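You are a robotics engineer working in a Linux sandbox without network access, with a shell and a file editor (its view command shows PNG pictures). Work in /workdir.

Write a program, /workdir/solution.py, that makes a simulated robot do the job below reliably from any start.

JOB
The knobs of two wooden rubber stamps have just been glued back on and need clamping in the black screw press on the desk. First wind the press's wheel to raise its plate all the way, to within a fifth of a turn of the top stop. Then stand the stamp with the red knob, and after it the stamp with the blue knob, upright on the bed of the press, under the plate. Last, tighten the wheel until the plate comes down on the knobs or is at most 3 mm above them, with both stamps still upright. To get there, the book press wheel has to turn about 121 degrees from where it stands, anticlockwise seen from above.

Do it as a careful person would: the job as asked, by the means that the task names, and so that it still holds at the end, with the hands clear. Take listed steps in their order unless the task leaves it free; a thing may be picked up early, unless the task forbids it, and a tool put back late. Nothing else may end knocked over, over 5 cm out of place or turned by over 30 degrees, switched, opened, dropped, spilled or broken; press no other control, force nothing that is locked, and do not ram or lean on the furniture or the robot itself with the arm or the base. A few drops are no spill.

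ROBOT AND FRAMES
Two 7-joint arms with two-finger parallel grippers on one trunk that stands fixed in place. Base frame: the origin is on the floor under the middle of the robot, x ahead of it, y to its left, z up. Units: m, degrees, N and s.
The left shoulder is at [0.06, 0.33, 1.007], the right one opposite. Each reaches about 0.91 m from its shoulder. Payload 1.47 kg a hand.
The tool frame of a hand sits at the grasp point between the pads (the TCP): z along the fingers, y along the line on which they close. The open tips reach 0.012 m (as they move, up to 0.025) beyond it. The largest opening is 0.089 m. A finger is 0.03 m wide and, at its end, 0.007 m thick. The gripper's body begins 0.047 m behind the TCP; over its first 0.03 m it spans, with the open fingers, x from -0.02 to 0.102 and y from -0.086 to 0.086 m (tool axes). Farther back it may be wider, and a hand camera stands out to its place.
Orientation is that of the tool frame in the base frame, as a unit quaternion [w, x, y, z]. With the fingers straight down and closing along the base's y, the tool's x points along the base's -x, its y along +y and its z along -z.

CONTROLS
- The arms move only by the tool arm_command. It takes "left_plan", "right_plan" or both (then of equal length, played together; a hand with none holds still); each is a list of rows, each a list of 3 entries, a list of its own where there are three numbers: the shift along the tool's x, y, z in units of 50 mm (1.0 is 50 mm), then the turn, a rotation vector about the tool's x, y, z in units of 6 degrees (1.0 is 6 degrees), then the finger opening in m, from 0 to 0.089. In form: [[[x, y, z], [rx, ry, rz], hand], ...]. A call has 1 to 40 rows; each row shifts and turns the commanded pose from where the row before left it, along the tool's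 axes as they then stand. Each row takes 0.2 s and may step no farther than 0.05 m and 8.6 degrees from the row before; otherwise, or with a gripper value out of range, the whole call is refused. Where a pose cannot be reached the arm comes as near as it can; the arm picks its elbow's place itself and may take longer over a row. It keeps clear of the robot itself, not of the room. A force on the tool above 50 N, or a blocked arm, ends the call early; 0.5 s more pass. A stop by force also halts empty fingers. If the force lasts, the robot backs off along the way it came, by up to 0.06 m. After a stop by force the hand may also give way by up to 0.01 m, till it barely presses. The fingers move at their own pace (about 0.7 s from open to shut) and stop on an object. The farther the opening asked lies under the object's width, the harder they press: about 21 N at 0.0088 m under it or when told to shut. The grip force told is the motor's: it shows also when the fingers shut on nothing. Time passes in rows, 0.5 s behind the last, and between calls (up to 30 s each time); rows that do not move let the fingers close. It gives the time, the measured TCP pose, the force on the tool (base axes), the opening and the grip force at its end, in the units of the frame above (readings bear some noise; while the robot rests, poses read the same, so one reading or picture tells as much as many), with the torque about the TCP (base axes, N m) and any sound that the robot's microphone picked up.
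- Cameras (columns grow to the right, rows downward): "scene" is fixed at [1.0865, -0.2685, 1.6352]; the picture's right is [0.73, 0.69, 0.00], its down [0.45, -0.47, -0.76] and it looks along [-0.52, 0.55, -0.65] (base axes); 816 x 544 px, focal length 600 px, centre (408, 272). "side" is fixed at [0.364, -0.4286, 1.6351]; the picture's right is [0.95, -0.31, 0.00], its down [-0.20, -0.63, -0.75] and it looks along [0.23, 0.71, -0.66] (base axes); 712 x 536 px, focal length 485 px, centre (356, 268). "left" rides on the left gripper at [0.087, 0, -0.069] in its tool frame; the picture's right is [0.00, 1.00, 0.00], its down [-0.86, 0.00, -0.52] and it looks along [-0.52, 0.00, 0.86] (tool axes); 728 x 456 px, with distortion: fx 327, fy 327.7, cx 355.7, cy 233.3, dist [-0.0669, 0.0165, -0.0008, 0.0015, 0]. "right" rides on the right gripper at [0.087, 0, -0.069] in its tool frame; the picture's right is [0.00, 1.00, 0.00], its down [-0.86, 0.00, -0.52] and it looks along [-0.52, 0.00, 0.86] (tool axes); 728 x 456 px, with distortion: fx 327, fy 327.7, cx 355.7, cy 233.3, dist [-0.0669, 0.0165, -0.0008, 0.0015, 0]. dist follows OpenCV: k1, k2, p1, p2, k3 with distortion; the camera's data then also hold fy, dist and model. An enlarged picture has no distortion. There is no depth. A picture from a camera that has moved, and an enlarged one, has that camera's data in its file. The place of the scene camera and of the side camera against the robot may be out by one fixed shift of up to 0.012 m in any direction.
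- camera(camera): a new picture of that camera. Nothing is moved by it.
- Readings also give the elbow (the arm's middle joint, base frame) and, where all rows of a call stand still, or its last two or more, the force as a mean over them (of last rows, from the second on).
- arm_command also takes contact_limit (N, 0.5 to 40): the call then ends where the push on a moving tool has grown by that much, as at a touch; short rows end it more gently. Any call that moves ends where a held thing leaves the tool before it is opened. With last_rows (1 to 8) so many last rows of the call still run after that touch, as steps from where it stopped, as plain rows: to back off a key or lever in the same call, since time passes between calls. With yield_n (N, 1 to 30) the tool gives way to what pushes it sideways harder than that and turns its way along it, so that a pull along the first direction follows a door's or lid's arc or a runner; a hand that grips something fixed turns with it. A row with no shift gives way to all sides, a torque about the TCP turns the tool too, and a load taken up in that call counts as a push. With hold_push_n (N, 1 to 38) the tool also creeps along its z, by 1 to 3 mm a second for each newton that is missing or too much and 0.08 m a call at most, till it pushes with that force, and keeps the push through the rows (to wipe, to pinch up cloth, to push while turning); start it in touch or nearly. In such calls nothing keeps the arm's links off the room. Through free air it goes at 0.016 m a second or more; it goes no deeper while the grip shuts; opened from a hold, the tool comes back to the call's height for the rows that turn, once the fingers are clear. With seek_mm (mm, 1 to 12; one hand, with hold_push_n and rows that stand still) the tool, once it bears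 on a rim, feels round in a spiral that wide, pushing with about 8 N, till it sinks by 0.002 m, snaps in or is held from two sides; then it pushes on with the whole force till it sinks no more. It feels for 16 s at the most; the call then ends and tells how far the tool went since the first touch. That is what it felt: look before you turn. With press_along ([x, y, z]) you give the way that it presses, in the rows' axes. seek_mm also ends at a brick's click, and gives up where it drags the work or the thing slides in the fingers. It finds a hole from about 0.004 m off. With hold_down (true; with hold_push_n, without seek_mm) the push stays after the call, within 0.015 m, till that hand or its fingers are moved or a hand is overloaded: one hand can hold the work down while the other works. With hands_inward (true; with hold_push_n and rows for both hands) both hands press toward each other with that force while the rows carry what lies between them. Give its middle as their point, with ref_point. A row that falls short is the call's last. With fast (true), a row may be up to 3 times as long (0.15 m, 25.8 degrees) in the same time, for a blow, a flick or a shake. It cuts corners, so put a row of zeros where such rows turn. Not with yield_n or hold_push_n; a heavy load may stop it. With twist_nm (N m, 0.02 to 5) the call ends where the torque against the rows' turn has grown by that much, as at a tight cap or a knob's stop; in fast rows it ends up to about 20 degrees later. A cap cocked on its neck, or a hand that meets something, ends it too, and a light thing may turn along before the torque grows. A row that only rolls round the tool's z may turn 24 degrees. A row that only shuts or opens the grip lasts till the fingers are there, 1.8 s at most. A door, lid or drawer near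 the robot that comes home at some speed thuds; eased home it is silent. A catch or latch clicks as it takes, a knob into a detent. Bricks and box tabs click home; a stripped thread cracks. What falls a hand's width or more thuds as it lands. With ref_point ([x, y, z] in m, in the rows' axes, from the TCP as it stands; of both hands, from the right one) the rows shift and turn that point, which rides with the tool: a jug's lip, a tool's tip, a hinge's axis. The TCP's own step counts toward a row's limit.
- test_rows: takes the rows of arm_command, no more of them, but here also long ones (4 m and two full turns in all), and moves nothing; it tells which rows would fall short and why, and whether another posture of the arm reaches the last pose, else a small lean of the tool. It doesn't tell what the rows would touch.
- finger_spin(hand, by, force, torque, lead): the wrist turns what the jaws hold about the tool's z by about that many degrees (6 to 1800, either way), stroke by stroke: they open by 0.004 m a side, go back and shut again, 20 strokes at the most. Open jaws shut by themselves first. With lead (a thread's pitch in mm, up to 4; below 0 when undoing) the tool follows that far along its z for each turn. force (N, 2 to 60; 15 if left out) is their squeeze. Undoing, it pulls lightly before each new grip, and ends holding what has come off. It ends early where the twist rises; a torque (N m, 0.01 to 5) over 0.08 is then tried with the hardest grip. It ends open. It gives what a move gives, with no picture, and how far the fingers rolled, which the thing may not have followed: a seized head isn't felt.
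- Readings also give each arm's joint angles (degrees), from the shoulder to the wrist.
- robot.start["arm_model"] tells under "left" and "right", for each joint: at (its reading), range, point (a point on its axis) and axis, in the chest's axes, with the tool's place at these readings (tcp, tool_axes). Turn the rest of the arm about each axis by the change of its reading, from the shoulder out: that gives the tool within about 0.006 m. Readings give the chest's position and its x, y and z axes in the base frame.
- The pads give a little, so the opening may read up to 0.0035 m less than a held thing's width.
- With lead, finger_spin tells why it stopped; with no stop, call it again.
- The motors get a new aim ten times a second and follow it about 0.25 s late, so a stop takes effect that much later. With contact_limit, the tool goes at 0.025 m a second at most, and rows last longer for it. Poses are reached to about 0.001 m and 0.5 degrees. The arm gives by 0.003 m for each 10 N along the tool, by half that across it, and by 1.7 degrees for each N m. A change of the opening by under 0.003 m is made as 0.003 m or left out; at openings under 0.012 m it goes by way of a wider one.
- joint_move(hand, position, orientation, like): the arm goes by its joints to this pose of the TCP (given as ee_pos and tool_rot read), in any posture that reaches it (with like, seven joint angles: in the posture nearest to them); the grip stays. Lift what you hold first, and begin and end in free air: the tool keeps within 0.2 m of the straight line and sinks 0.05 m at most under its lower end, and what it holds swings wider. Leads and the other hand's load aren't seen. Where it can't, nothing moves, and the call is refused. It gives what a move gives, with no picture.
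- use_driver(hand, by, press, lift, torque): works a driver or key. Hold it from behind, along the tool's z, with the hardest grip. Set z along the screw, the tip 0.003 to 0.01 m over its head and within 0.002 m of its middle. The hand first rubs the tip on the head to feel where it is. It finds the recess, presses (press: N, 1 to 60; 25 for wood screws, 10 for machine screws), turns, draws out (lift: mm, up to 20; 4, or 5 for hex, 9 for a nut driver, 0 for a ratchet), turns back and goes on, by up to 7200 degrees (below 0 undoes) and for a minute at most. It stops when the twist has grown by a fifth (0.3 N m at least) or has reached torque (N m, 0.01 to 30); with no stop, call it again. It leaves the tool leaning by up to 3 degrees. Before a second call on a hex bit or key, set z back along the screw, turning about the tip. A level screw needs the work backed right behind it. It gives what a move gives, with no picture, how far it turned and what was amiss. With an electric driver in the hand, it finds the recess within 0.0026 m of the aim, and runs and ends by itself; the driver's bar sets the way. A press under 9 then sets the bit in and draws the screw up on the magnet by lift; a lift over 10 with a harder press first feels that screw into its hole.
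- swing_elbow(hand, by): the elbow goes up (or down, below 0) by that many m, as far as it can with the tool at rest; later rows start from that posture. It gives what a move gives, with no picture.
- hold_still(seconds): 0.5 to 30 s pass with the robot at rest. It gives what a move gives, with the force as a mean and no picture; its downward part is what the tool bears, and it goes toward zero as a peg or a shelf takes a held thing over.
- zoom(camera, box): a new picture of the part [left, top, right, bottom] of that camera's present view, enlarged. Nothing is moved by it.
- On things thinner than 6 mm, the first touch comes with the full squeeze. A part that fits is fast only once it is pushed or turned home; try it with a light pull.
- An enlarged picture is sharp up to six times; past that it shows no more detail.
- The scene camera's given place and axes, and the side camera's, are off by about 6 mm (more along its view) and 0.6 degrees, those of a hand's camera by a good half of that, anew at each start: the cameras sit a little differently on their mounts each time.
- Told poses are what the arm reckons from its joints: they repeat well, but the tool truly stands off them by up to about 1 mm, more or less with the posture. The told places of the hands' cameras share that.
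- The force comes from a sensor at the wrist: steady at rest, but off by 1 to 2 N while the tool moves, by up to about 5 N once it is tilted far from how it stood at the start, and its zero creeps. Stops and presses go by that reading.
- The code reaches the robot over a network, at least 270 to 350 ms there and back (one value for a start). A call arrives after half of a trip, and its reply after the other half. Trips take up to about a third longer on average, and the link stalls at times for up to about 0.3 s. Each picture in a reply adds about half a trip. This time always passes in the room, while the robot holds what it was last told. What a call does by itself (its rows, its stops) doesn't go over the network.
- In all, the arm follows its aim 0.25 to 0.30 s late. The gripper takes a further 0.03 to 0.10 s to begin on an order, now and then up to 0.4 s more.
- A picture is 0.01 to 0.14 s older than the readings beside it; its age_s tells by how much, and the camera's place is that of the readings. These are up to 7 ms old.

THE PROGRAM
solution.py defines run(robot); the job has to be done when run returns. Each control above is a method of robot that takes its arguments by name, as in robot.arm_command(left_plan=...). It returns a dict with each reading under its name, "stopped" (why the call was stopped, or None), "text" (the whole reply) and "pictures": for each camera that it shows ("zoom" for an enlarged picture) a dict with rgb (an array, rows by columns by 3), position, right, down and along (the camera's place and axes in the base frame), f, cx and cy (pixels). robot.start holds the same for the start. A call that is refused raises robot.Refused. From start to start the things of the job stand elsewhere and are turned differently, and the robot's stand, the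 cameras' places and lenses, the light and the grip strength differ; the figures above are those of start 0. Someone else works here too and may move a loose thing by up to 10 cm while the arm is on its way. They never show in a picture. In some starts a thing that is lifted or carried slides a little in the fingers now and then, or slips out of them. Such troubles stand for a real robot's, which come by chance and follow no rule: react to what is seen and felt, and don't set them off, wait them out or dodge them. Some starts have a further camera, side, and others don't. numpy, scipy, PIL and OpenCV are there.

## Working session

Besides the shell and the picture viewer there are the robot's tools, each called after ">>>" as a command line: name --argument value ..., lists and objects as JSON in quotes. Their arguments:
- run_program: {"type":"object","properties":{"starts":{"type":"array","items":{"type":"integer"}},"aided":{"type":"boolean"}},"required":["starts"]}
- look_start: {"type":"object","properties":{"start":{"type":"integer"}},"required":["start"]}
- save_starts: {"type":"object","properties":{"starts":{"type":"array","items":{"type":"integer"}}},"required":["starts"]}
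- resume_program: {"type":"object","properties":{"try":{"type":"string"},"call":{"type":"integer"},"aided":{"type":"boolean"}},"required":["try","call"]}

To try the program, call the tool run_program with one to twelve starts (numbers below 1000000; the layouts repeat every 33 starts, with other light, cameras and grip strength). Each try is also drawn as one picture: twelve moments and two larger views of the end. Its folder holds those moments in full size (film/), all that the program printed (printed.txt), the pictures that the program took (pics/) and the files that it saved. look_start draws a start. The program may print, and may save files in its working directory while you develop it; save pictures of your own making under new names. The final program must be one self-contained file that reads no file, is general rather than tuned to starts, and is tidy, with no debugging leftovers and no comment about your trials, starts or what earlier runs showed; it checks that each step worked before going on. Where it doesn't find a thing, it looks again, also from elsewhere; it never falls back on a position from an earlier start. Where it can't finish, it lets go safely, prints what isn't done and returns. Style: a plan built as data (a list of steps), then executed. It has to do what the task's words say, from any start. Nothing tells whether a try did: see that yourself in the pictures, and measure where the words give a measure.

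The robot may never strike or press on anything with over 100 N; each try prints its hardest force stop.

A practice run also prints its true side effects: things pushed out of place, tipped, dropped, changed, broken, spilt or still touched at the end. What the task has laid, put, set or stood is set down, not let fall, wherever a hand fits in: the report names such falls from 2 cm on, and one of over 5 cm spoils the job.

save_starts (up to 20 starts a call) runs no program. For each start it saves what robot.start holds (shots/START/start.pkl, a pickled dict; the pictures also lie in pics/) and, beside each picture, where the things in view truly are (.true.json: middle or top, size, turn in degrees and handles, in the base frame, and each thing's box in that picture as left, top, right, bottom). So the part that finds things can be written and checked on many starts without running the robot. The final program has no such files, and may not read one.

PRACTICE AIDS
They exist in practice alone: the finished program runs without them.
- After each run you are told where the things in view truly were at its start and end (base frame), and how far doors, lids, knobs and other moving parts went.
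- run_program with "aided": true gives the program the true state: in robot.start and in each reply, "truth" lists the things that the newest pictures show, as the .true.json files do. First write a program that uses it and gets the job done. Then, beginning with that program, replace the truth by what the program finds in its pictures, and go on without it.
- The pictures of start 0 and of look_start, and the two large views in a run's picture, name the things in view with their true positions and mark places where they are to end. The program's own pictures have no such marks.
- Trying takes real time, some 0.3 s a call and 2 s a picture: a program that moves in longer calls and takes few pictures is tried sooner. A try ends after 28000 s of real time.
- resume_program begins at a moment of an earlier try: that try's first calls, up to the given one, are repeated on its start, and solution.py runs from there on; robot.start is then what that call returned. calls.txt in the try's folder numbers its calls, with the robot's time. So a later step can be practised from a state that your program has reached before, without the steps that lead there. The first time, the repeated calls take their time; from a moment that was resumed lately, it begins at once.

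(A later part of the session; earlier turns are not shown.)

```bash
cd /workdir && cat parts/c_arm.py parts/d_paths.py
```

```text
# ---------------------------------------------------------------- the arms

def hand_balls(opening):
    """The hand as balls in the tool frame: x, y, z, radius."""
    y = opening / 2
    pair = [(0.009, y + 0.004, 0.017, 0.006), (-0.009, y + 0.004, 0.017, 0.006),
            (0.009, y + 0.006, -0.005, 0.007), (-0.009, y + 0.006, -0.005, 0.007),
            (0, 0.85 * y + 0.022, -0.028, 0.014), (0, 0.7 * y + 0.041, -0.049, 0.014),
            (0, 0.2 * y + 0.045, -0.068, 0.013),
            (0.019, 0.032, -0.056, 0.009), (0.003, 0.025, -0.074, 0.025), (0, 0.025, -0.11, 0.033),
            (-0.046, 0.01, -0.097, 0.014), (-0.046, 0.01, -0.116, 0.014)]
    middle = [(0.003, 0, -0.074, 0.025), (0.087, 0, -0.086, 0.024), (0.055, 0, -0.112, 0.012),
              (0, 0, -0.16, 0.042), (0, 0, -0.21, 0.042), (0, 0, -0.25, 0.048)]
    return np.array(pair + [(x, -y, z, r) for x, y, z, r in pair] + middle)


class Arm:
    """Kinematics of one arm, for many postures at a time."""

    LINK_RADII = np.array([0.07, 0.075, 0.07, 0.06, 0.055, 0.075])

    def __init__(self, start, side):
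        model = start["arm_model"][side]
        chest, axes = np.array(start["chest position"]), np.array(start["chest axes"])
        self.zero = np.array(model["at"])
        self.low, self.high = np.array(model["range"], float).T
        self.points = np.array(model["point"]) @ axes + chest
        self.axes = unit(np.array(model["axis"]) @ axes)
        self.tcp = np.array(model["tcp"]) @ axes + chest
        self.tool = Rotation.from_matrix((np.array(model["tool_axes"]) @ axes).T).as_matrix()
        self.shoulder = self.points[0]
        self.cross = np.cross(np.eye(3), self.axes[:, None])
        self.refused = []       # postures that a joint move would not go to

    def forward(self, q):
        """TCP, tool axes, and a point and the axis of each joint."""
        angles = np.radians(q - self.zero)
        turn, shift = np.tile(np.eye(3), (len(q), 1, 1)), np.zeros((len(q), 3))
        points, axes = [], []
        for point, axis, k, a in zip(self.points, self.axes, self.cross, angles.T):
            points.append(turn @ point + shift)
            axes.append(turn @ axis)
            turn = turn @ (np.eye(3) + np.sin(a)[:, None, None] * k + (1 - np.cos(a))[:, None, None] * (k @ k))
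            shift = points[-1] - turn @ point
        return turn @ self.tcp + shift, turn @ self.tool, np.stack(points, 1), np.stack(axes, 1)

    def solve(self, q, pose, rounds):
        """Go to pose with the least joint motion, as the arm does; gives the postures and their miss."""
        for left in range(rounds, -1, -1):
            tcp, tool, points, axes = self.forward(q)
            miss = np.hstack([pose[0] - tcp, 0.15 * np.cross(tool, pose[1], axis=-2).sum(-1)])
            if left == 0:
                return q, np.linalg.norm(miss, axis=1) + 0.01 * np.linalg.norm(tool - pose[1], axis=(1, 2))
            jac = np.concatenate([np.cross(axes, tcp[:, None] - points), 0.3 * axes], 2)
            gain = np.linalg.solve(jac.transpose(0, 2, 1) @ jac + 1e-4 * np.eye(6), miss[..., None])
            step = np.degrees(jac @ gain)[..., 0]
            step *= 25 / np.maximum(25, np.abs(step).max(1, keepdims=True))
            q = np.clip(q + step, self.low, self.high)

    def slack(self, q):
        """Degrees to the nearest joint limit or to the stretched elbow."""
        return np.minimum(np.minimum(q - self.low, self.high - q).min(1), q[:, 3] - 27)

    def ease(self, q):
        """Above zero for postures that a joint move goes to: the elbow over the wrist or pointing upward."""
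        points = self.forward(q)[2]
        line, elbow = unit(points[:, 4] - self.shoulder), points[:, 3] - self.shoulder
        out, upward = (unit(v - line * (v * line).sum(1, keepdims=True)) for v in (elbow, UP))
        raised = np.maximum((out * upward).sum(1) - 0.55, 5 * (points[:, 3, 2] - points[:, 4, 2]))
        return np.min([raised] + [np.abs(q - posture).max(1) / 25 - 1 for posture in self.refused], 0)

    def balls(self, q, opening):
        """Middles of the balls of the links and of the hand."""
        tcp, tool, points, axes = self.forward(q)
        elbow, wrist = points[:, 3], points[:, 4]
        back = axes[:, 4] * np.sign(((elbow - wrist) * axes[:, 4]).sum(1))[:, None]
        links = [(points[:, 0] + points[:, 2]) / 2, elbow] + [wrist + s * back for s in (0.26, 0.17, 0.09, 0)]
        return np.stack(links, 1), tcp[:, None] + hand_balls(opening)[:, :3] @ tool.transpose(0, 2, 1)

    def postures(self, point, count, rng):
        """Random postures that face point, to start solving from."""
        q = rng.uniform([-70, -60, -100, 50, -120, -70, -120], [70, 90, 100, 160, 120, 90, 120], (count, 7))
        q[:, 0] += np.sign(self.axes[0, 2]) * bearing(point - self.shoulder)
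        flipped = rng.random(count) < 0.3
        q[flipped, 4] = wrap(q[flipped, 4] + 180)
        q[flipped, 6] = wrap(q[flipped, 6] + 180)
        return np.clip(q, self.low, self.high)


class Room:
    """What one arm has to keep clear of."""

    def __init__(self, press, solids, arm, other):
        self.press, self.arm = press, arm
        links, hand = other.arm.balls(other.joints[None], WIDE)
        balls = zip(press.local(np.vstack([links[0], hand[0, -5:]])), [*Arm.LINK_RADII, *[0.09] * 5])
        posts = zip(press.local(np.array([np.zeros(3), other.arm.shoulder])), (0.06, 0.08), (2.0, 0.35))
        self.solids = (solids + SURROUNDINGS + [(x, y, 0, 0, r, z - r, z + r) for (x, y, z), r in balls]
                       + [(x, y, 0, 0, r, 0, top) for (x, y, _), r, top in posts])

    def clearance(self, q, opening):
        """The least room round the links, and round the hand."""
        links, hand = self.arm.balls(q, opening)
        radii = hand_balls(opening)[:, 3]
        for_links = (distance_to(self.solids, self.press.local(links)) - Arm.LINK_RADII).min(1)
        for_hand = (distance_to(self.solids, self.press.local(hand)) - radii).min(1)
        outer = np.concatenate([links[:, -1:], hand[:, [0, 5, 12, 17, -5, -3, -1]]], 1)
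        column = np.minimum(outer[..., 2:], self.arm.shoulder[2]) * UP + self.arm.shoulder * (1 - UP)
        own = np.minimum(np.linalg.norm(outer - column, axis=2), np.linalg.norm(outer - links[:, :1], axis=2))
        return np.minimum(for_links, own.min(1) - 0.15), for_hand

    def rate(self, q, path, strict=True):
        """Cost of following each of a batch of paths from the postures q; infinite if it can't be done.

        A path is a list of (positions, tool axes, opening, points of the load in the tool frame).
        """
        cost, live = np.zeros(len(q)), np.arange(len(q))
        least = np.full((len(q), 3), np.inf)
        cost += 1.5 * (1 - np.cos(np.radians(q[:, 1]))) + 0.5 * (1 - np.cos(np.radians(q[:, 2])))
        for before, (p, r, opening, load) in zip(path[:1] + path, path):
            steps = between((before[0][live], before[1][live]), (p[live], r[live]), 0.03, 9)
            keep = np.arange(len(live))
            for step_p, step_r in steps:
                pose = step_p[keep], step_r[keep]
                after, miss = self.arm.solve(q, pose, 2)
                links, hand = self.clearance(after, opening)
                if load is not None:
                    held = self.press.local(pose[0][:, None] + load[live] @ pose[1].transpose(0, 2, 1))
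                    hand = np.minimum(hand, distance_to(self.solids, held).min(1))
                move, slack = np.abs(after - q).max(1), self.arm.slack(after)
                least[live] = np.minimum(least[live], np.stack([slack, links, hand], 1))
                cost[live] += (move / 40) ** 2 + 0.5 * np.clip(1 - hand / 0.015, 0, 1) ** 2
                fine = (miss < 0.003) & (move < 30) & (least[live] > ([6, 0.008, 0.002] if strict else [1, 0, -0.003])).all(1)
                cost[live[~fine]] = np.inf
                q, live, keep = after[fine], live[fine], keep[fine]
                if not len(live):
                    return cost
        tight = np.clip(1 - least / [30, 0.05, 0.02], 0, 1)
        return cost + (tight ** 2) @ [3, 2, 3]

    def route(self, start, goal, opening, rng):
        """Postures that lead by straight joint moves from start to goal, the last included; else None."""
        vias = start + rng.random((1500, 1)) * (goal - start) + rng.uniform(5, 60, (1500, 1)) * rng.normal(size=(1500, 7))
        vias = vias[(self.arm.slack(vias) > 15) & (self.arm.ease(vias) > 0.1)]
        stops = np.vstack([start, goal, vias[np.minimum(*self.clearance(vias, opening)) > 0.07][:150]])
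        tcps = self.arm.forward(stops)[0]
        ends = np.maximum(np.minimum(*self.clearance(stops[:2], opening)), -0.02)
        lengths = np.linalg.norm(stops[:, None] - stops, axis=2) + 200 * np.linalg.norm(tcps[:, None] - tcps, axis=2) + 20

        @cache
        def clear(a, b):
            """The room that is asked for grows with the distance from the route's ends."""
            q = np.linspace(stops[a], stops[b], 3 + int(np.abs(stops[a] - stops[b]).max() / 1.5))
            far = np.linalg.norm(self.arm.forward(q)[0][:, None] - tcps[:2], axis=2)
            need = np.minimum((ends + 0.15 * far).min(1) - 0.004, 0.05)
            return ((np.minimum(*self.clearance(q, opening)) > need).all()
                    and (self.arm.ease(q[np.abs(q - start).max(1) > 35]) > -0.1).all())

        for _ in range(600):
            before, way = csgraph.dijkstra(lengths, indices=0, return_predecessors=True)[1], [1]
            if before[1] < 0:
                break
            while way[0] != 0:
                way.insert(0, before[way[0]])
            blocked = [(a, b) for a, b in zip(way, way[1:]) if not clear(a, b)]
            if not blocked:
                return stops[way[1:]]
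            for a, b in blocked:
                lengths[a, b] = np.inf
        return None


class Hand:
    """Commands for one hand, and its latest readings."""

    def __init__(self, robot, side):
        self.robot, self.side, self.arm = robot, side, Arm(robot.start, side)
        self.opening = WIDE
        self.load = None                    # the stamp that it has gripped, in the tool frame
        self.camera_shift = np.zeros(3)     # from its given place to its true one, in the tool frame
        self.read(robot.start)
        self.aim = self.pose

    def read(self, reply):
        w, x, y, z = reply[self.side + "_tool_rot"]
        self.pose = np.array(reply[self.side + "_ee_pos"]), Rotation.from_quat([x, y, z, w]).as_matrix()
        self.joints = np.array(reply[self.side + "_joint angles"])
        self.force = np.array(reply[self.side + "_force"])
        self.width = reply[self.side + "_grip_width"]
        self.stopped = reply["stopped"]

    def picture(self):
        return Picture(self.robot.camera(camera=self.side)["pictures"][self.side], self)

    def follow(self, poses, opening=None, step=0.03, turn=7.0, **limits):
        """Go straight from pose to pose; False if the call was stopped on the way."""
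        self.opening = self.opening if opening is None else opening
        rows, (p, r) = [], self.aim
        for pose in poses:
            for next_p, next_r in between((p, r), pose[:2], step, turn):
                rows.append([(r.T @ (next_p - p) / 0.05).tolist(),
                             (np.degrees(turn_between(r, next_r)) / 6).tolist(), self.opening])
                p, r = next_p, next_r
        for first in range(0, len(rows), 40):
            self.read(self.robot.arm_command(**{self.side + "_plan": rows[first:first + 40]}, **limits))
            if self.stopped:
                self.aim = self.pose
                return False
        self.aim = p, r
        if np.linalg.norm(self.pose[0] - p) > 0.015 or np.linalg.norm(turn_between(self.pose[1], r)) > 0.1:
            self.aim = self.pose
            raise Trouble("the arm fell short of its aim")
        return True

    def move(self, poses, opening=None, **how):
        """Like follow, for a way that has to be free."""
        if not self.follow(poses, opening, **how):
            raise Trouble("the hand was stopped: " + self.stopped)

    def shift(self, by, **how):
        return self.follow([(self.aim[0] + by, self.aim[1])], **how)

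    def grip(self, opening):
        if opening != self.opening:
            self.follow([self.aim], opening)

    def holds(self):
        return self.opening == SHUT and self.width > 0.008

    def is_at(self, posture):
        """Whether the tool stands as it would in that posture."""
        tcp, tool, _, _ = self.arm.forward(posture[None])
        return np.linalg.norm(tcp[0] - self.pose[0]) < 0.005 and np.linalg.norm(tool[0] - self.pose[1]) < 0.05

    def swing(self, goal):
        """A straight joint move to the posture goal, in short legs; False if the arm took another or none."""
        start = self.joints
        legs = int(np.ceil((np.abs(goal - start).max() - 5) / 18))
        for leg in range(1, max(legs, not self.is_at(goal)) + 1):
            q = start + (goal - start) * leg / max(legs, 1)
            tcp, tool, _, _ = self.arm.forward(q[None])
            x, y, z, w = Rotation.from_matrix(tool[0]).as_quat().tolist()
            try:
                self.read(self.robot.joint_move(hand=self.side, position=tcp[0].tolist(),
                                                orientation=[w, x, y, z], like=q.tolist()))
            except self.robot.Refused:
                self.arm.refused.append(q)
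                return False
            self.aim = self.pose if self.stopped else (tcp[0], tool[0])
            if self.stopped:
                raise Trouble("the arm was stopped: " + self.stopped)
            if np.abs(self.joints - q).max() > 20:
                return False
        return True


# ---------------------------------------------------------------- paths
#
# A "way" holds the free choices of a path, such as the dip of the hand; its
# values are arrays, so that many ways can be tried at once.  For a carry they
# are the tool's axes in the stamp's (grasp), the knob's place in the tool frame
# (hold), the stamp's axes and place at the end (end, spot), and the course.

def pick(way, index):
    return {name: value[index] for name, value in way.items()}


def ways_to_look(press, rng, count, target, distance, elevation):
    """Random poses from which the hand's camera shows target above the fingers, and how little each is liked."""
    aside, under = rng.uniform(-80, 80, count) * rng.choice([0.3, 1], count), rng.uniform(0, 25, count)
    farther, higher = rng.uniform(-0.2, 0.2, count), rng.uniform(-5, 5, count)
    eye = target - (distance * (1 + farther))[:, None] * tool_axes(press.yaw + aside, elevation + higher)[..., 2]
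    tool = tool_axes(press.yaw + aside, elevation + higher + under - CAMERA_DIP)
    way = {"tcp": eye - tool @ CAMERA_AT, "tool": tool}
    return way, (aside / 30) ** 2 + (under / 15) ** 2 + (farther / 0.15) ** 2


def ways_to_touch(press, rng, count):
    """Random poses over the desk before the press, with the fingers pointing steeply down."""
    spot = rng.uniform([-0.225, -0.14, 0.125], [-0.185, 0.14, 0.125], (count, 3))
    aside, dip = rng.uniform(-60, 60, count), rng.uniform(55, 80, count)
    way = {"tcp": press.world(spot), "tool": tool_axes(press.yaw + aside, dip)}
    return way, (aside / 40) ** 2 + ((dip - 70) / 15) ** 2 + ((spot[:, 1] - 0.08) / 0.08) ** 2


def ways_to_wind(rng, count):
    way = {"dip": rng.uniform(20, 45, count), "aside": rng.uniform(-15, 15, count)}
    return way, ((way["dip"] - 28) / 15) ** 2 + (way["aside"] / 15) ** 2


def stroke_poses(press, shoulder, start, turn, way):
    """Poses for one stroke of the crank.  The hand turns with it, so that it can't roll in the fingers."""
    azimuth = bearing(press.crank_at(start + turn / 2) - shoulder) + way["aside"] - turn / 2
    poses = []
    for gone in np.linspace(0, turn, 1 + int(np.ceil(abs(turn) / 6))):
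        tool = tool_axes(azimuth + gone, way["dip"])
        poses.append((press.crank_at(start + gone) - CRANK_AHEAD * tool[..., 2], tool))
    return poses


def over_crank(pose):
    """The pose from which the open fingers come down round the crank."""
    return pose[0] + 0.05 * UP - 0.03 * pose[1][..., 2], pose[1]


def winding_path(press, shoulder, turn, way):
    stroke = np.sign(turn) * STROKE
    starts = press.crank + stroke * np.arange(np.ceil(turn / stroke))
    poses = [pose for start in starts for pose in stroke_poses(press, shoulder, start, stroke, way)]
    return [(*pose, AJAR, None) for pose in [over_crank(poses[0]), *poses, over_crank(poses[-1])]]


def slot_depth(dip, facing):
    """How far inside the plate's edge a held knob gets before the gripper's body nears that edge."""
    d, f = np.radians(dip), np.radians(facing)
    headroom = PLATE_UNDER - BED_TOP - KNOB_GRIP_Z - 0.006
    by_front = (0.047 + KNOB_AHEAD) * np.cos(d) - 0.028 * np.sin(d)
    by_top = (headroom - 0.028 / np.cos(d)) / np.tan(d)
    return np.maximum(by_front, by_top) * np.cos(f) - 0.041 * np.abs(np.sin(f)) - 0.004


def lying(axis):
    """The axes of a fallen stamp: downward, across, and from foot to knob."""
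    down = unit(axis * axis[..., 2:] - UP)
    return np.stack([down, np.cross(axis, down), axis], -1)


def add_detours(press, rng, stamp, way):
    """Let some ways lead round what stands between the stamp and its spot; gives the extra length."""
    count = len(way["spot"])
    start, end = (np.append(np.minimum(p[..., :1], DOORSTEP), p[..., 1:2], -1)
                  for p in (press.local(stamp.at(BULB_Z)), way["spot"]))
    via = start + rng.uniform(0.15, 0.85, (count, 1)) * (end - start)
    via[:, 0] = np.where(rng.random(count) < 0.5, via[:, 0], rng.uniform(-0.245, -0.1, count))
    way["via"] = np.append(via, np.zeros((count, 1)), 1)
    return np.hypot(*(via - start).T) + np.hypot(*(via - end).T) - np.hypot(*(end - start).T)


def ways_into_press(press, rng, stamp, other, heights, count):
    """Random ways to stand an upright stamp under the plate, leaving room for the other one."""
    dip = rng.uniform(13, 20, count)
    azimuth, facing = (rng.uniform(-most, most, count) * rng.choice([0.3, 1], count) for most in (100, 25))
    y, depth = rng.uniform(-0.09, 0.09, count), slot_depth(dip, facing)
    way = {"grasp": tool_axes(0.0, dip), "azimuth": press.yaw + azimuth, "end": yawed(press.yaw + facing),
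           "spot": np.stack([depth - PLATE[0], y, np.full(count, BED_TOP)], 1),
           "height": rng.choice(heights, count), "hold": np.full((count, 1), KNOB_AHEAD) * UP}
    dislike = (azimuth / 60) ** 2 + ((0.058 - depth) / 0.008) ** 2 + add_detours(press, rng, stamp, way) / 0.02
    if other is not None and press.under_plate(other):
        gap = np.abs(y - press.local(other.foot)[1])
        dislike += np.where(gap < 0.08, np.inf, ((gap - 0.11) / 0.025) ** 2)
    else:
        far_side = -np.sign(press.local(stamp.foot if other is None else other.foot)[1])
        dislike += ((y - 0.06 * far_side) / 0.02) ** 2
    return way, np.where(depth < 0.035, np.inf, dislike)


def ways_over_desk(press, rng, stamp, other, shoulder, aim, count):
    """Random ways to take a stamp from above and put it down on the desk.

    The aim is to "stage" it before the press, to put it "aside", to "right" it, to "turn" it as it lies,
    or to "free" a knob that the fingers can't get round, by taking one end of the block.
    """
    here, stays_flat = press.local(stamp.at(BULB_Z)), aim in ("turn", "free")
    y = here[1] + rng.normal(0, 0.08, count) * rng.choice([0.4, 1, 2], count)
    y = rng.uniform(-0.2, 0.12, count) if aim == "stage" else np.clip(y, -0.46, 0.2)
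    spot = np.stack([rng.uniform(-0.215, DOORSTEP, count), y, np.zeros(count)], 1)
    facing = bearing(press.world(spot) - shoulder) + rng.uniform(-110, 110, count)
    least, liked, most = {"right": (8, 28, 75), "turn": (-40, 0, 40), "free": (0, 0, 0)}.get(aim, (13, 55, 85))
    dip = rng.uniform(least, most, count)
    roll, spin = (0.0, 0.0) if stamp.upright else (rng.normal(0, 20, count), rng.choice([0.0, 180.0], count))
    way = {"grasp": tool_axes(roll, dip) @ yawed(spin + 90 * (aim == "free")),
           "hold": np.full((count, 1), 0.008 if stamp.upright else 0.017) * UP,
           "azimuth": bearing(stamp.foot - shoulder) + rng.uniform(-110, 110, count), "slant": rng.random((count, 2)),
           "end": lying(heading(press.yaw + rng.uniform(85, 140, count))) if stays_flat else yawed(facing),
           "spot": spot, "height": rng.choice([0.01, 0.037, 0.1], count)}
    if aim == "free":
        to_knob = rng.choice([-0.027, 0.027], (count, 1)) * [0, 1, 0] + (LYING_GRIP_Z - BLOCK_TOP / 2) * UP
        way["hold"] += np.einsum("ni,nij->nj", to_knob, way["grasp"])
    dislike = add_detours(press, rng, stamp, way) / 0.03 + (way["height"] / 0.035) ** 2
    dislike += ((y - 0.05) / 0.04) ** 2 if aim == "stage" else np.abs(y - here[1]) / 0.1
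    dislike += ((dip - liked) / 25) ** 2 + (roll / 25) ** 2
    if other is not None and not press.under_plate(other):
        gap = np.hypot(*(spot - press.local(other.at(0.04))).T[:2])
        dislike[gap < (0.17 if stays_flat or aim == "aside" else 0.11)] = np.inf
    return way, dislike


def carrying_path(press, stamp, way):
    """The named poses for taking a stamp by its knob and putting it down on its spot (press frame)."""
    along, rest = (KNOB_GRIP_Z, KNOB_GRIP_Z) if stamp.upright else (LYING_GRIP_Z, LYING_Z)
    end_rest = np.where(way["end"][:, 2:, 2] > 0.9, along, LYING_Z)
    taken = (yawed(way["azimuth"]) if stamp.upright else lying(stamp.axis)) @ way["grasp"]
    stood = way["end"] @ way["grasp"]
    halfway = taken @ Rotation.from_rotvec(turn_between(taken, stood) / 2).as_matrix()
    height = way["height"][:, None]
    block = lathe([(0, BLOCK_RADIUS), (BLOCK_TOP, BLOCK_RADIUS)]) if stamp.upright else BLOCK[:, [1, 0, 2]]
    load = (np.vstack([block, 0.05 * UP, STAMP_HEIGHT * UP]) - along * UP) @ way["grasp"] + way["hold"][:, None]

    def holding(knob, tool, opening, load=None):
        return knob - np.einsum("nij,nj->ni", tool, way["hold"]), tool, opening, load

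    def aloft(point, rest, least=0.0):
        return point * (1 - UP) + np.maximum(press.origin[2] + rest + height, least) * UP

    knob, end = stamp.at(along), press.world(way["spot"]) + end_rest * UP
    roofed = press.roofs(knob)
    out = press.way_out(knob, taken) if roofed else 0.0
    door = end + press.way_out(end, stood)
    back = door - 0.01 * press.roofs(end)[:, None] * unit(stood[..., 2] * (1 - UP))
    if not stamp.upright:
        near = 0.03 * unit(way["slant"][:, :1] * UP - taken[..., 2])
        look, opening = near - 0.08 * unit(taken[..., 2] + way["slant"][:, 1:] * heading(press.yaw)), NARROW
    elif roofed:
        look, near, opening = out, 0.8 * out, AJAR
    else:
        look, near, opening = 0.075 * UP - 0.04 * taken[..., 2], 0.045 * UP, AJAR
    return {"look": holding(knob + look, taken, WIDE),
            "near": holding(knob + near, taken, opening),
            "grip": holding(knob, taken, opening),
            "lift": holding(knob + 0.004 * UP, taken, HOLDING),
            "free": holding(aloft(knob + out, rest, knob[2] + 0.008), taken, HOLDING),
            "via": holding(aloft(press.world(way["via"]), np.maximum(rest, end_rest)), halfway, HOLDING, load),
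            "there": holding(aloft(door, end_rest), stood, HOLDING, load),
            "door": holding(door + 0.01 * UP, stood, HOLDING, load),
            "inside": holding(end + 0.003 * UP, stood, HOLDING, load),
            "down": holding(end, stood, AJAR),
            "back": holding(back, stood, AJAR),
            "away": holding(back + 0.08 * UP - 0.03 * stood[..., 2], stood, AJAR)}
```

```bash
cd /workdir && cat parts/e_job.py
```

```text
# ---------------------------------------------------------------- the job

class Job:
    """What is known of the desk, and the steps that PLAN names."""

    def __init__(self, robot):
        self.robot = robot
        self.hands = [Hand(robot, "left"), Hand(robot, "right")]    # later the one nearer the press first
        self.rng = np.random.default_rng(0)
        self.press = None
        self.stamps = {"red": None, "blue": None}
        self.unseen = set(self.stamps)      # those whose place is only a guess
        self.push_limit = 14.0

    # Getting about.

    def room(self, hand, but=None, more=()):
        """What hand has to keep clear of; but names the crank or a stamp that it is to touch."""
        solids = self.press.solids(crank=but != "crank") + list(more)
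        for colour, stamp in self.stamps.items():
            if colour != but and stamp is not None:
                solids += stamp.solids(self.press)
        return Room(self.press, solids, hand.arm, self.hands[hand is self.hands[0]])

    def best_way(self, hand, room, ways, path_of, count):
        """The best of some random ways and postures, as (way, first posture); None if none will do."""
        for batch in (count, 3 * count):
            way, dislike = ways(batch)
            first = path_of(way)[0]
            q = hand.arm.postures(first[0].mean(0), batch, self.rng)
            q[::5] = hand.joints
            q, miss = hand.arm.solve(q, first, 30)
            fine = np.flatnonzero((miss < 0.001) & (hand.arm.slack(q) > 8) & (hand.arm.ease(q) > 0) & (dislike < np.inf))
            if len(fine):
                cost = room.rate(q[fine], path_of(pick(way, fine))) + dislike[fine]
                cost += np.linalg.norm(q[fine] - hand.joints, axis=1) / 120
                if np.isfinite(cost.min()):
                    best = fine[np.argmin(cost)]
                    return pick(way, [best]), q[best]
        return None

    def can_follow(self, hand, room, path):
        """Whether the arm can go on along path from the posture that it has now."""
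        here = hand.aim[0][None], hand.aim[1][None], hand.opening, None
        return np.isfinite(room.rate(hand.joints[None], [here, *path], strict=False)[0])

    def travel(self, hand, goal):
        """Bring the empty hand to the posture goal, well above anything that may stand on the desk."""
        room = self.room(hand, more=[DESK_AIR])
        for _ in range(5):
            route = room.route(hand.joints, goal, hand.opening, self.rng)
            if route is not None and (all(hand.swing(q) for q in route) or hand.is_at(goal)):
                return
        raise NoWay("no free way was found for the arm")

    def park(self, hand):
        """Fold the arm high and near its shoulder, a little outward."""
        goal = np.array([15 * np.sign(hand.arm.shoulder[1]), -30, 0, 75, 0, 105, np.clip(hand.joints[6], -150, 150)])
        if np.abs(goal - hand.joints).max() > 5:
            self.travel(hand, goal)

    def glide(self, hand, poses, step=0.02):
        """Follow poses, slowly and ready to stop if the hand comes close to the press; False if it was stopped."""
        balls = hand_balls(max(hand.opening, HOLDING))
        course = [pose for leg in zip([hand.aim, *poses], poses) for pose in between(*leg, 0.01, 4)]
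        middles = self.press.local(np.array([p + balls[:, :3] @ r.T for p, r in course]))
        close = (distance_to(self.press.solids(), middles) - balls[:, 3]).min() < 0.012
        return hand.follow(poses, step=step, turn=4, **({"contact_limit": 10} if close else {}))

    def withdraw(self, hand):
        """Draw a low hand out from under the plate, if it is there, look at what it leaves, and raise it."""
        if self.press.local(hand.aim[0])[2] < PLATE_UNDER:
            p, r = hand.aim
            tips = p + 0.02 * r[:, 2]
            if self.press.roofs(tips):
                p = p + self.press.way_out(tips, r)
                self.glide(hand, [(p, r)])
            if hand.opening > NARROW:
                self.note_stamps(hand.picture())
            for back in (0.0, 0.05, 0.1):
                if self.glide(hand, [(p - back * r[:, 2], r), (p + 0.08 * UP - (back + 0.03) * r[:, 2], r)]):
                    return hand.grip(max(hand.opening, AJAR))
            raise Trouble("the hand doesn't come free")

    def let_go(self):
        """Set down what a hand holds, open it and take it off the press."""
        self.unseen = set(self.stamps)
        for hand in self.hands if self.press else []:
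            try:
                height = self.press.local(hand.pose[0])[2]
                if height < WHEEL_Z:
                    if hand.load is not None:
                        self.set_down(hand)
                    self.withdraw(hand)
                elif height < CRANK_TOP + 0.02:
                    hand.grip(AJAR)
                    hand.move([over_crank(hand.aim)])
            except (Trouble, self.robot.Refused) as why:
                print(f"The {hand.side} hand could not be taken away: {why}.")

    # Looking.

    def view(self, target, distance, elevation):
        """A picture of target (press frame) by the first hand; None if that can't get there."""
        hand, press = self.hands[0], self.press
        self.park(self.hands[1])
        found = self.best_way(hand, self.room(hand, more=[DESK_AIR]),
                              lambda n: ways_to_look(press, self.rng, n, press.world(target), distance, elevation),
                              lambda way: [(way["tcp"], way["tool"], WIDE, None)], 300)
        if found is None:
            return None
        self.travel(hand, found[1])
        hand.grip(WIDE)
        return hand.picture()

    def note_stamps(self, picture):
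        """Note the stamps that a picture shows; gives their colours."""
        found = set()
        for colour, earlier in self.stamps.items():
            stamp = find_stamp(self.press, picture, colour)
            if stamp is not None:
                doubtful = earlier is not None and not (earlier.upright and stamp.upright)
                self.stamps[colour] = fit_together(self.press, earlier, stamp) if doubtful else stamp
                found.add(colour)
        self.unseen -= found
        return found

    def shows(self, colour, view):
        picture = self.view(*view)
        return picture is not None and colour in self.note_stamps(picture)

    def look_closely(self, colour):
        """Look steeply down on a stamp, where nothing roofs it; only so is a fallen one sure to be told."""
        for _ in range(3):
            middle = self.stamps[colour].at(0.04)
            if self.press.roofs(middle) or not self.shows(colour, (self.press.local(middle), 0.22, 75)):
                break
            if np.linalg.norm(self.stamps[colour].at(0.04) - middle) < 0.04:
                break

    def search(self, colour):
        """Look for a stamp where it was last, then under the plate and all over the desk."""
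        if self.stamps[colour] is not None:
            self.look_closely(colour)
        for view in SEARCH_VIEWS:
            if colour in self.unseen and self.shows(colour, view):
                self.look_closely(colour)
        if colour in self.unseen:
            raise Hopeless(f"the {colour} stamp is not to be seen")

    def overviews(self):
        """Sets of pictures of the room: those of the start, then new ones from raised hands."""
        pictures = self.robot.start["pictures"]
        near = [Picture(pictures[hand.side], hand) for hand in self.hands]
        yield near, [Picture(data) for name, data in pictures.items() if name in ("scene", "side")]
        for outward in (10, 45):
            for hand in self.hands:
                hand.swing(np.array([outward * np.sign(hand.arm.shoulder[1]), -30, 0, 75, 0, 55, 0]))
            yield [hand.picture() for hand in self.hands], [Picture(self.robot.camera(camera="scene")["pictures"]["scene"])]

    def find_press(self):
        for near, fixed in self.overviews():
            guesses = [fit_press(press, near + fixed, 0.015) for press in search_press(near + fixed)]
            press, match = max(guesses, key=lambda guess: guess[1])
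            if match > 0.2:
                self.press = fit_press(press, near, 0.004)[0]
                self.hands.sort(key=lambda hand: np.linalg.norm(hand.arm.shoulder - press.origin))
                for picture in fixed + near:
                    self.note_stamps(picture)
                return
        raise Hopeless("the press is not to be seen")

    def measure_press(self):
        """Fit the press to two close pictures, and find the crank in them."""
        pictures = [self.view(target, distance, elevation) for target, distance, elevation in PRESS_VIEWS]
        pictures = [picture for picture in pictures if picture is not None]
        if not pictures:
            raise Trouble("the press is out of reach")
        self.press, match = fit_press(fit_press(self.press, pictures, 0.008)[0], pictures, 0.003)
        angle, clearness = find_crank(self.press, pictures, np.arange(0.0, 360, 1))
        if match < 0.02 or clearness < 0.3:
            raise Trouble("the press and its crank don't show where they should")
        self.press.turn_to(angle)
        for picture in pictures:
            self.note_stamps(picture)

    def feel_desk(self):
        """Touch the desk lightly for its true height; what the camera was out by is kept as its shift."""
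        hand, press = self.hands[0], self.press
        sighted = hand.pose[1]
        for _ in range(4):
            found = self.best_way(hand, self.room(hand), partial(ways_to_touch, press, self.rng),
                                  lambda way: [(way["tcp"] - z * UP, way["tool"], WIDE, None) for z in (0, 0.095)], 400)
            if found is None:
                break
            self.travel(hand, found[1])
            self.note_stamps(hand.picture())
            over, tool = hand.aim
            if not self.can_follow(hand, self.room(hand), [(over[None] - 0.095 * UP, tool[None], WIDE, None)]):
                continue
            touched = (hand.shift(-0.092 * UP, contact_limit=4)
                       and not hand.shift(-0.036 * UP, step=0.002, contact_limit=3))
            level = hand.pose[0][2] - np.abs(hand.pose[1][2]) @ [TIP_HALF_WIDTH, 0, TIP_AHEAD]
            hand.move([(over, tool)])
            if touched:
                error = (level - press.origin[2]) * UP
                press.origin += error
                hand.camera_shift += sighted.T @ error
                return
        raise Trouble("the desk could not be felt")

    # The wheel.

    def sight_crank(self, hand, within):
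        """Correct the crank's angle from a close picture."""
        angle, clearness = find_crank(self.press, [hand.picture()], self.press.crank + np.arange(-within, within, 0.25))
        if clearness < 0.3:
            raise Trouble("the crank doesn't show where it should")
        self.press.turn_to(angle)

    def take_crank(self, turn):
        """Bring the open fingers round the crank, in a posture that is good for as much of turn as can be."""
        hand, press = self.hands[0], self.press
        self.park(self.hands[1])
        stroke = np.sign(turn) * STROKE
        for reach in (turn, turn / 2, stroke):
            found = self.best_way(hand, self.room(hand, "crank"), lambda n: ways_to_wind(self.rng, n),
                                  lambda way: winding_path(press, hand.arm.shoulder, reach, way), 400)
            if found is not None:
                break
        else:
            raise Trouble("the crank is out of reach")
        way, posture = found
        self.travel(hand, posture)
        hand.grip(WIDE)
        self.sight_crank(hand, 15)
        first = stroke_poses(press, hand.arm.shoulder, press.crank, stroke, pick(way, 0))[0]
        hand.move([over_crank(first)], AJAR)
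        hand.move([first], contact_limit=8)
        return way

    def stroke(self, turn, way, gently):
        """Grip the crank, turn it and let it go; False if something stopped it."""
        hand, press = self.hands[0], self.press
        start, way = press.crank, pick(way, 0)
        hand.move(stroke_poses(press, hand.arm.shoulder, start, turn, way)[:1])
        unloaded = hand.force
        hand.grip(SHUT)
        if not CRANK_WIDTH[0] < hand.width < CRANK_WIDTH[1]:
            raise Trouble("the crank is not between the fingers")
        # A pull towards or away from the screw tells how far off the wheel's middle was taken to be.
        outward = heading(press.yaw + start)
        press.origin += GIVE * ((hand.force - unloaded) @ outward) * outward
        went = hand.follow(stroke_poses(press, hand.arm.shoulder, start, turn, way),
                           step=0.002 if gently else 0.03, contact_limit=self.push_limit)
        if went:
            push = abs((hand.force - unloaded) @ heading(press.yaw + start + turn + 90))
            self.push_limit = min(1.2 * max(push, 4.0) + 7, HARDEST_PUSH)
        press.turn_to(bearing(press.local(hand.pose[0] + CRANK_AHEAD * hand.pose[1][:, 2])))
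        hand.grip(AJAR)
        self.sight_crank(hand, 6)
        return went

    def wind(self, drop, overrun):
        """Turn the wheel until it stops, which it should when the plate is drop below the top stop."""
        hand, press = self.hands[0], self.press
        sense, way, stalls = np.sign(press.drop - drop), None, 0

        def to_go():
            return sense * (press.drop - drop) / PITCH * 360

        for _ in range(60):
            near_end, before = to_go() < 22, to_go()
            turn = sense * (STROKE if near_end else min(STROKE, before - 12))
            if way is not None:
                path = winding_path(press, hand.arm.shoulder, turn, way)[1:]
                if not self.can_follow(hand, self.room(hand, "crank"), path):
                    hand.move([over_crank(hand.aim)])
                    way = None
            if way is None:
                way = self.take_crank(sense * (max(before, 0) + STROKE))
            went = self.stroke(turn, way, near_end)
            stalls = 0 if went else 1 + stalls * (before - to_go() < 4)
            if stalls and to_go() < 10 or stalls > 1 and to_go() < 40:
                hand.move([over_crank(hand.aim)])
                return
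            if to_go() < -overrun:
                raise Trouble("the wheel meets no stop")
            if stalls > 1 and self.push_limit == HARDEST_PUSH:
                raise Trouble("the wheel stands fast too early")
            if stalls and to_go() >= 40:
                self.push_limit = min(self.push_limit + 5, HARDEST_PUSH)
        raise Trouble("the wheel doesn't get on")

    def raise_plate(self):
        if self.press.drop != 0:
            self.wind(0.0, overrun=1440)
            self.press.drop = 0.0

    def tighten(self):
        self.wind(PLATE_UNDER - BED_TOP - STAMP_HEIGHT, overrun=45)

    # The stamps.

    def choices(self, colour, hand, aside):
        """The kinds of way to try for a stamp: into the press if a low way leads there, else to a better place."""
        press, stamp, other = self.press, self.stamps[colour], self.stamps[OTHER[colour]]
        into_press = partial(partial, ways_into_press, press, self.rng, stamp, other)
        over_desk = partial(partial, ways_over_desk, press, self.rng, stamp, other, hand.arm.shoulder)
        if not stamp.upright:
            return [over_desk(aim) for aim in ("right", "right", "turn", "free")]
        if aside:
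            return [over_desk("aside")]
        last = [into_press([0.06, 0.1]), over_desk("stage")]
        before_press = abs(press.local(stamp.foot)[1]) < PLATE[1]
        return [into_press([0.01]), into_press([0.036]), *(last if before_press else last[::-1])]

    def plan_carry(self, wanted):
        """Colour, hand, way and first posture of the next carry; the other stamp goes aside if it is in the way."""
        other = self.stamps[OTHER[wanted]]
        in_the_way = (other is not None and not self.press.under_plate(other)
                      and np.linalg.norm(other.at(0.04) - self.stamps[wanted].at(0.04)) < 0.15)
        for colour in (wanted, OTHER[wanted])[:1 + in_the_way]:
            stamp = self.stamps[colour]
            for hand, idle in (self.hands, self.hands[::-1]):
                self.park(idle)
                for ways in self.choices(colour, hand, aside=colour != wanted):
                    found = self.best_way(hand, self.room(hand, colour), ways,
                                          lambda way: list(carrying_path(self.press, stamp, way).values()), 2500)
                    if found is not None:
                        return colour, hand, *found
        raise Trouble(f"the {wanted} stamp is out of reach")

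    def still_there(self, hand, colour):
        """Look at a stamp again from close by; False if it isn't about where it was taken to be."""
        before = self.stamps[colour]
        self.unseen.add(colour)
        if colour not in self.note_stamps(hand.picture()):
            return False
        stamp = self.stamps[colour]
        return np.linalg.norm(stamp.at(BULB_Z) - before.at(BULB_Z)) < 0.02 and stamp.axis @ before.axis > 0.94

    def take_stamp(self, hand, colour, way):
        """Close the fingers on the knob; gives the poses of the whole path, or None if it has to be planned anew."""
        hand.grip(WIDE)
        by_block = abs(way["hold"][0, 1]) > 0.01       # then a finger hides the knob from close by
        for index, name in ((1, "near"), (2, "grip")):
            there = (by_block and name == "grip") or self.still_there(hand, colour)
            path = carrying_path(self.press, self.stamps[colour], way)
            poses = {key: (p[0], r[0]) for key, (p, r, _, _) in path.items()}
            if not (there and self.can_follow(hand, self.room(hand, colour), list(path.values())[index:])
                    and hand.follow([poses[name]], path[name][2], contact_limit=6)):
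                return None
        self.unseen.add(colour)
        hand.grip(SHUT)
        if STAMP_WIDTH[0] < hand.width < STAMP_WIDTH[1]:
            (p, r), stamp = hand.pose, self.stamps[colour]
            hand.load = Stamp((stamp.foot - p) @ r, stamp.axis @ r)
            return poses
        hand.grip(path["grip"][2])
        return None

    def carry(self, hand, colour, poses):
        """Bring the held stamp over its spot; it stays before the press if it has slid in the fingers."""
        gripped = knob_level(hand, colour)
        if (self.glide(hand, [poses["lift"], poses["free"]], step=0.012)
                and self.glide(hand, [poses["via"], poses["there"], poses["door"]])):
            if abs(knob_level(hand, colour) - gripped) < 0.004:
                if not hand.follow([poses["inside"]], contact_limit=5) and hand.holds():
                    far_in = np.linalg.norm(hand.pose[0] - poses["inside"][0]) < 0.02
                    hand.follow([poses["door"]] if not far_in else [between(hand.aim, poses["door"], 0.002, 9)[0]])

    def set_down(self, hand):
        """Lower a held stamp until it touches, and let it go; gives where it should be."""
        (p, r), load = hand.pose, hand.load
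        stamp = Stamp(p + r @ load.foot, r @ load.axis)
        height = stamp.world(BLOCK)[:, 2].min() - self.press.origin[2] - BED_TOP * self.press.on_bed(stamp.foot)
        if hand.holds():
            if height < 0.008 or hand.shift((0.005 - height) * UP, step=0.004, contact_limit=6):
                hand.shift(-0.016 * UP, step=0.002, contact_limit=3)
            hand.grip(AJAR)
        hand.load = None
        return Stamp(stamp.foot - height * UP, stamp.axis)

    def stand_stamp(self, wanted):
        for _ in range(15):
            if wanted in self.unseen:
                self.search(wanted)
            if self.press.under_plate(self.stamps[wanted]):
                return
            colour, hand, way, posture = self.plan_carry(wanted)
            self.travel(hand, posture)
            poses = self.take_stamp(hand, colour, way)
            if poses is not None:
                self.carry(hand, colour, poses)
                self.stamps[colour] = self.set_down(hand)
            self.withdraw(hand)
        raise Hopeless(f"the {wanted} stamp doesn't get there")

    def check_stamps(self):
        self.unseen = set(self.stamps)
        for colour in self.stamps:
            if colour in self.unseen:
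                self.search(colour)
            if not self.press.under_plate(self.stamps[colour]):
                raise Trouble(f"the {colour} stamp doesn't stand under the plate")

    def park_both(self):
        for hand in self.hands:
            self.park(hand)


# What is done, by which step with which arguments, and the step to go back to if it fails.
PLAN = [
    ("find the press", Job.find_press, (), 0),
    ("measure the press and its crank", Job.measure_press, (), 1),
    ("feel the height of the desk", Job.feel_desk, (), 1),
    ("wind the plate up to its top stop", Job.raise_plate, (), 1),
    ("stand the red stamp under the plate", Job.stand_stamp, ("red",), 4),
    ("stand the blue stamp under the plate", Job.stand_stamp, ("blue",), 5),
    ("see that both stand there", Job.check_stamps, (), 4),
    ("bring the plate down on the knobs", Job.tighten, (), 1),
    ("see that both still stand there", Job.check_stamps, (), 3),
    ("take the hands away", Job.park_both, (), 9),
]
SETBACKS = 8


def run(robot):
    job, index, setbacks = Job(robot), 0, 0
    while index < len(PLAN):
        words, step, arguments, back_to = PLAN[index]
        try:
            step(job, *arguments)
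            index += 1
        except (Trouble, robot.Refused) as why:
            print(f"Could not {words}: {why}.")
            job.let_go()
            setbacks += 1
            if isinstance(why, Hopeless) or setbacks > SETBACKS:
                print("Not done: " + "; ".join(step[0] for step in PLAN[index:]) + ".")
                return
            index = index if isinstance(why, NoWay) else back_to
    print("Done: both stamps stand under the plate, which is down on their knobs.")
```

```bash
cd /workdir && cat parts/z_aided.py; cat build.sh; cat ed.py; cat rl.py
```

```text
# ======================================================== DEV LOGGING ONLY
np.set_printoptions(precision=4,suppress=True,linewidth=200)
NAMES={'red':'sold stamp','blue':'paid stamp'}
LAST={'truth':[],'press':None}
def thing(name):
    for t in LAST['truth']:
        if t['name']==name: return t
def true_press():
    t=thing('book press wheel')
    if t is None: return None
    o=np.array(t['pivot'])-[0,0,.291]; a=bearing(np.array(t['handles'][0])-o)
    return Press(o,round(float(wrap(a-(270-t['now'])))/5)*5,t['now']/360*PITCH,270-t['now'])
class Spy:
    def __init__(s,r): s.r=r; s.start=r.start; s.Refused=r.Refused; LAST['truth']=r.start.get('truth',[]); s.n=0
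    def __getattr__(s,k):
        def call(**a):
            s.n+=1
            try: r=getattr(s.r,k)(**a)
            except s.Refused as e: print('#%d REFUSED'%s.n,k,np.round(a.get('like',0)),str(e)[:100]); raise
            if k=='camera':
                LAST['truth']=r.get('truth',[]); print('#%d picture'%s.n,a['camera'])
                if a['camera'] in('left','right'):
                    import json; J=LAST['job']; H=[h for h in J.hands if h.side==a['camera']][0]; P=J.press; D=r['pictures'][a['camera']]
                    json.dump({'truth':LAST['truth'],'ee':H.pose[0].tolist(),'R':H.pose[1].tolist(),'w':H.width,'shift':H.camera_shift.tolist(),'cam':{k:np.array(v).tolist() for k,v in D.items() if k!='rgb'},'press':P and [*P.origin.tolist(),P.yaw,float(P.drop),P.crank and float(P.crank)]},open('t%03d.json'%s.n,'w'))
            else:
                h=a.get('hand') or ('left' if 'left_plan' in a else 'right'); q=np.array(r[h+'_joint angles'])
                d='' if k!='joint_move' else ' dq %.0f'%np.abs(q-a['like']).max()+(' MISS %s'%np.round(a['like']) if np.abs(q-a['like']).max()>8 else '')
                print('#%d %.0f'%(s.n,r['time_s']),k[:5],h[0],np.array(r[h+'_ee_pos']),'F',np.array(r[h+'_force']),'w',r[h+'_grip_width'],q.round().astype(int),d,(r['stopped'] or '')[:110], 'SOUND '+r['text'][r['text'].find('sound'):][:80] if 'sound' in r['text'] else '')
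            return r
        return call
def wrapf(name,after):
    f=globals()[name]
    def g(*a,**k):
        r=f(*a,**k); after(r,*a); return r
    globals()[name]=g
def e_press(r,*a):
    t=true_press(); p=r[0]; print('  PRESS',p.origin,'%.1f'%p.yaw,'match %.3f'%r[1],'' if t is None else ('err',(1000*(p.origin-t.origin)).round(1),round(p.yaw-t.yaw,1)))
def e_crank(r,press,*a):
    t=true_press(); print('  CRANK %.1f (was %s) clear %.2f'%(r[0],press.crank and round(press.crank,1),r[1]),'' if t is None else ('err %.1f'%wrap(r[0]+press.yaw-t.crank-t.yaw),'now %.1f'%(270-t.crank),(1000*(press.origin-t.origin)).round(1)))
def e_stamp(r,press,pic,c):
    t=thing(NAMES[c]); print('  STAMP',c,None if r is None else (press.local(r.foot).round(3),r.axis.round(2)),'' if t is None else ('true',t['centre'],t['tilt'],'' if r is None else 'err %s'%(1000*(r.at(.04)-t['centre'])).round(1)))
def e_held(r,hand,c):
    t=thing(NAMES[c]); print('  HELD %.4f'%r,'' if t is None else (t['tilt'],(1000*(np.array(t['centre'])-hand.pose[0])@hand.pose[1]).round(1)))
wrapf('fit_press',e_press); wrapf('find_crank',e_crank); wrapf('find_stamp',e_stamp); wrapf('knob_level',e_held)
_rt=Room.route
def rt(self,*a):
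    import time; t=time.process_time(); r=_rt(self,*a); print('  ROUTE %.1fs'%(time.process_time()-t),None if r is None else len(r)); return r
Room.route=rt
def fd(self):
    Job.feel_desk(self); print('  DESK',self.press.origin,self.hands[0].camera_shift,'dip %.1f'%np.degrees(np.arcsin(-self.hands[0].pose[1][2,2])))
PLAN[2]=(PLAN[2][0],fd,*PLAN[2][2:])
_bw=Job.best_way
def bw(self,hand,room,ways,*a):
    import time; t=time.process_time(); r=_bw(self,hand,room,ways,*a)
    print('  WAY',getattr(getattr(ways,'func',None),'__name__',''),getattr(ways,'args',[''])[-1] if 'ways_' in str(ways) and 'touch' not in str(ways) and 'lambda' not in str(ways) else '','%.1fs'%(time.process_time()-t),r and ({k:np.round(v[0] if v.ndim<3 else v[0,:,2],3).tolist() for k,v in r[0].items() if k!='tool'},r[1].round())); return r
Job.best_way=bw
_init=Job.__init__
def init(self,r): _init(self,r); LAST['job']=self
Job.__init__=init
_run=run
def run(robot):
    import sys,io,contextlib
    out=io.StringIO()
    try:
        with contextlib.redirect_stdout(out): _run(Spy(robot))
    finally:
        open('log.txt','w').write(out.getvalue())
        print('\n'.join(l[:200] for l in out.getvalue().splitlines() if l[:1] not in'# '))
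cd /workdir; cat parts/a_head.py parts/b_sight.py parts/c_arm.py parts/d_paths.py parts/e_job.py > final.py; cat final.py parts/z_aided.py > solution.py
def sub(f,a,b):
    f='/workdir/parts/'+f
    s=open(f).read(); assert s.count(a)==1,(f,a,s.count(a)); open(f,'w').write(s.replace(a,b))
"""load pictures of a dev run together with their truth"""
import json,glob,os,numpy as np,cv2
from final import *
class H: camera_shift=np.zeros(3)
def load(run):
    ts=sorted(glob.glob(run+'/t[0-9]*.json')); ps=[p for p in sorted(glob.glob(run+'/pics/*.png')) if not os.path.basename(p).startswith('000') and ('left' in p[-10:] or 'right' in p[-10:])]
    out=[]
    for t,p in zip(ts,ps):
        d=json.load(open(t)); c=json.load(open(p[:-4]+'.json'))
        assert np.allclose(c['position'],d['cam']['position'],atol=2e-4),(t,p)
        h=H(); h.pose=np.array(d['ee']),np.array(d['R']); h.width=d['w']; h.camera_shift=np.array(d.get('shift',[0,0,0.]))
        data=dict(d['cam']); data['rgb']=cv2.imread(p)[...,::-1].copy()
        P=d['press']; press=P and Press(P[:3],P[3],P[4],P[5])
        out.append(dict(n=int(os.path.basename(t)[1:4]),file=p,data=data,hand=h,press=press,truth={x['name']:x for x in d['truth']}))
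    return out
```

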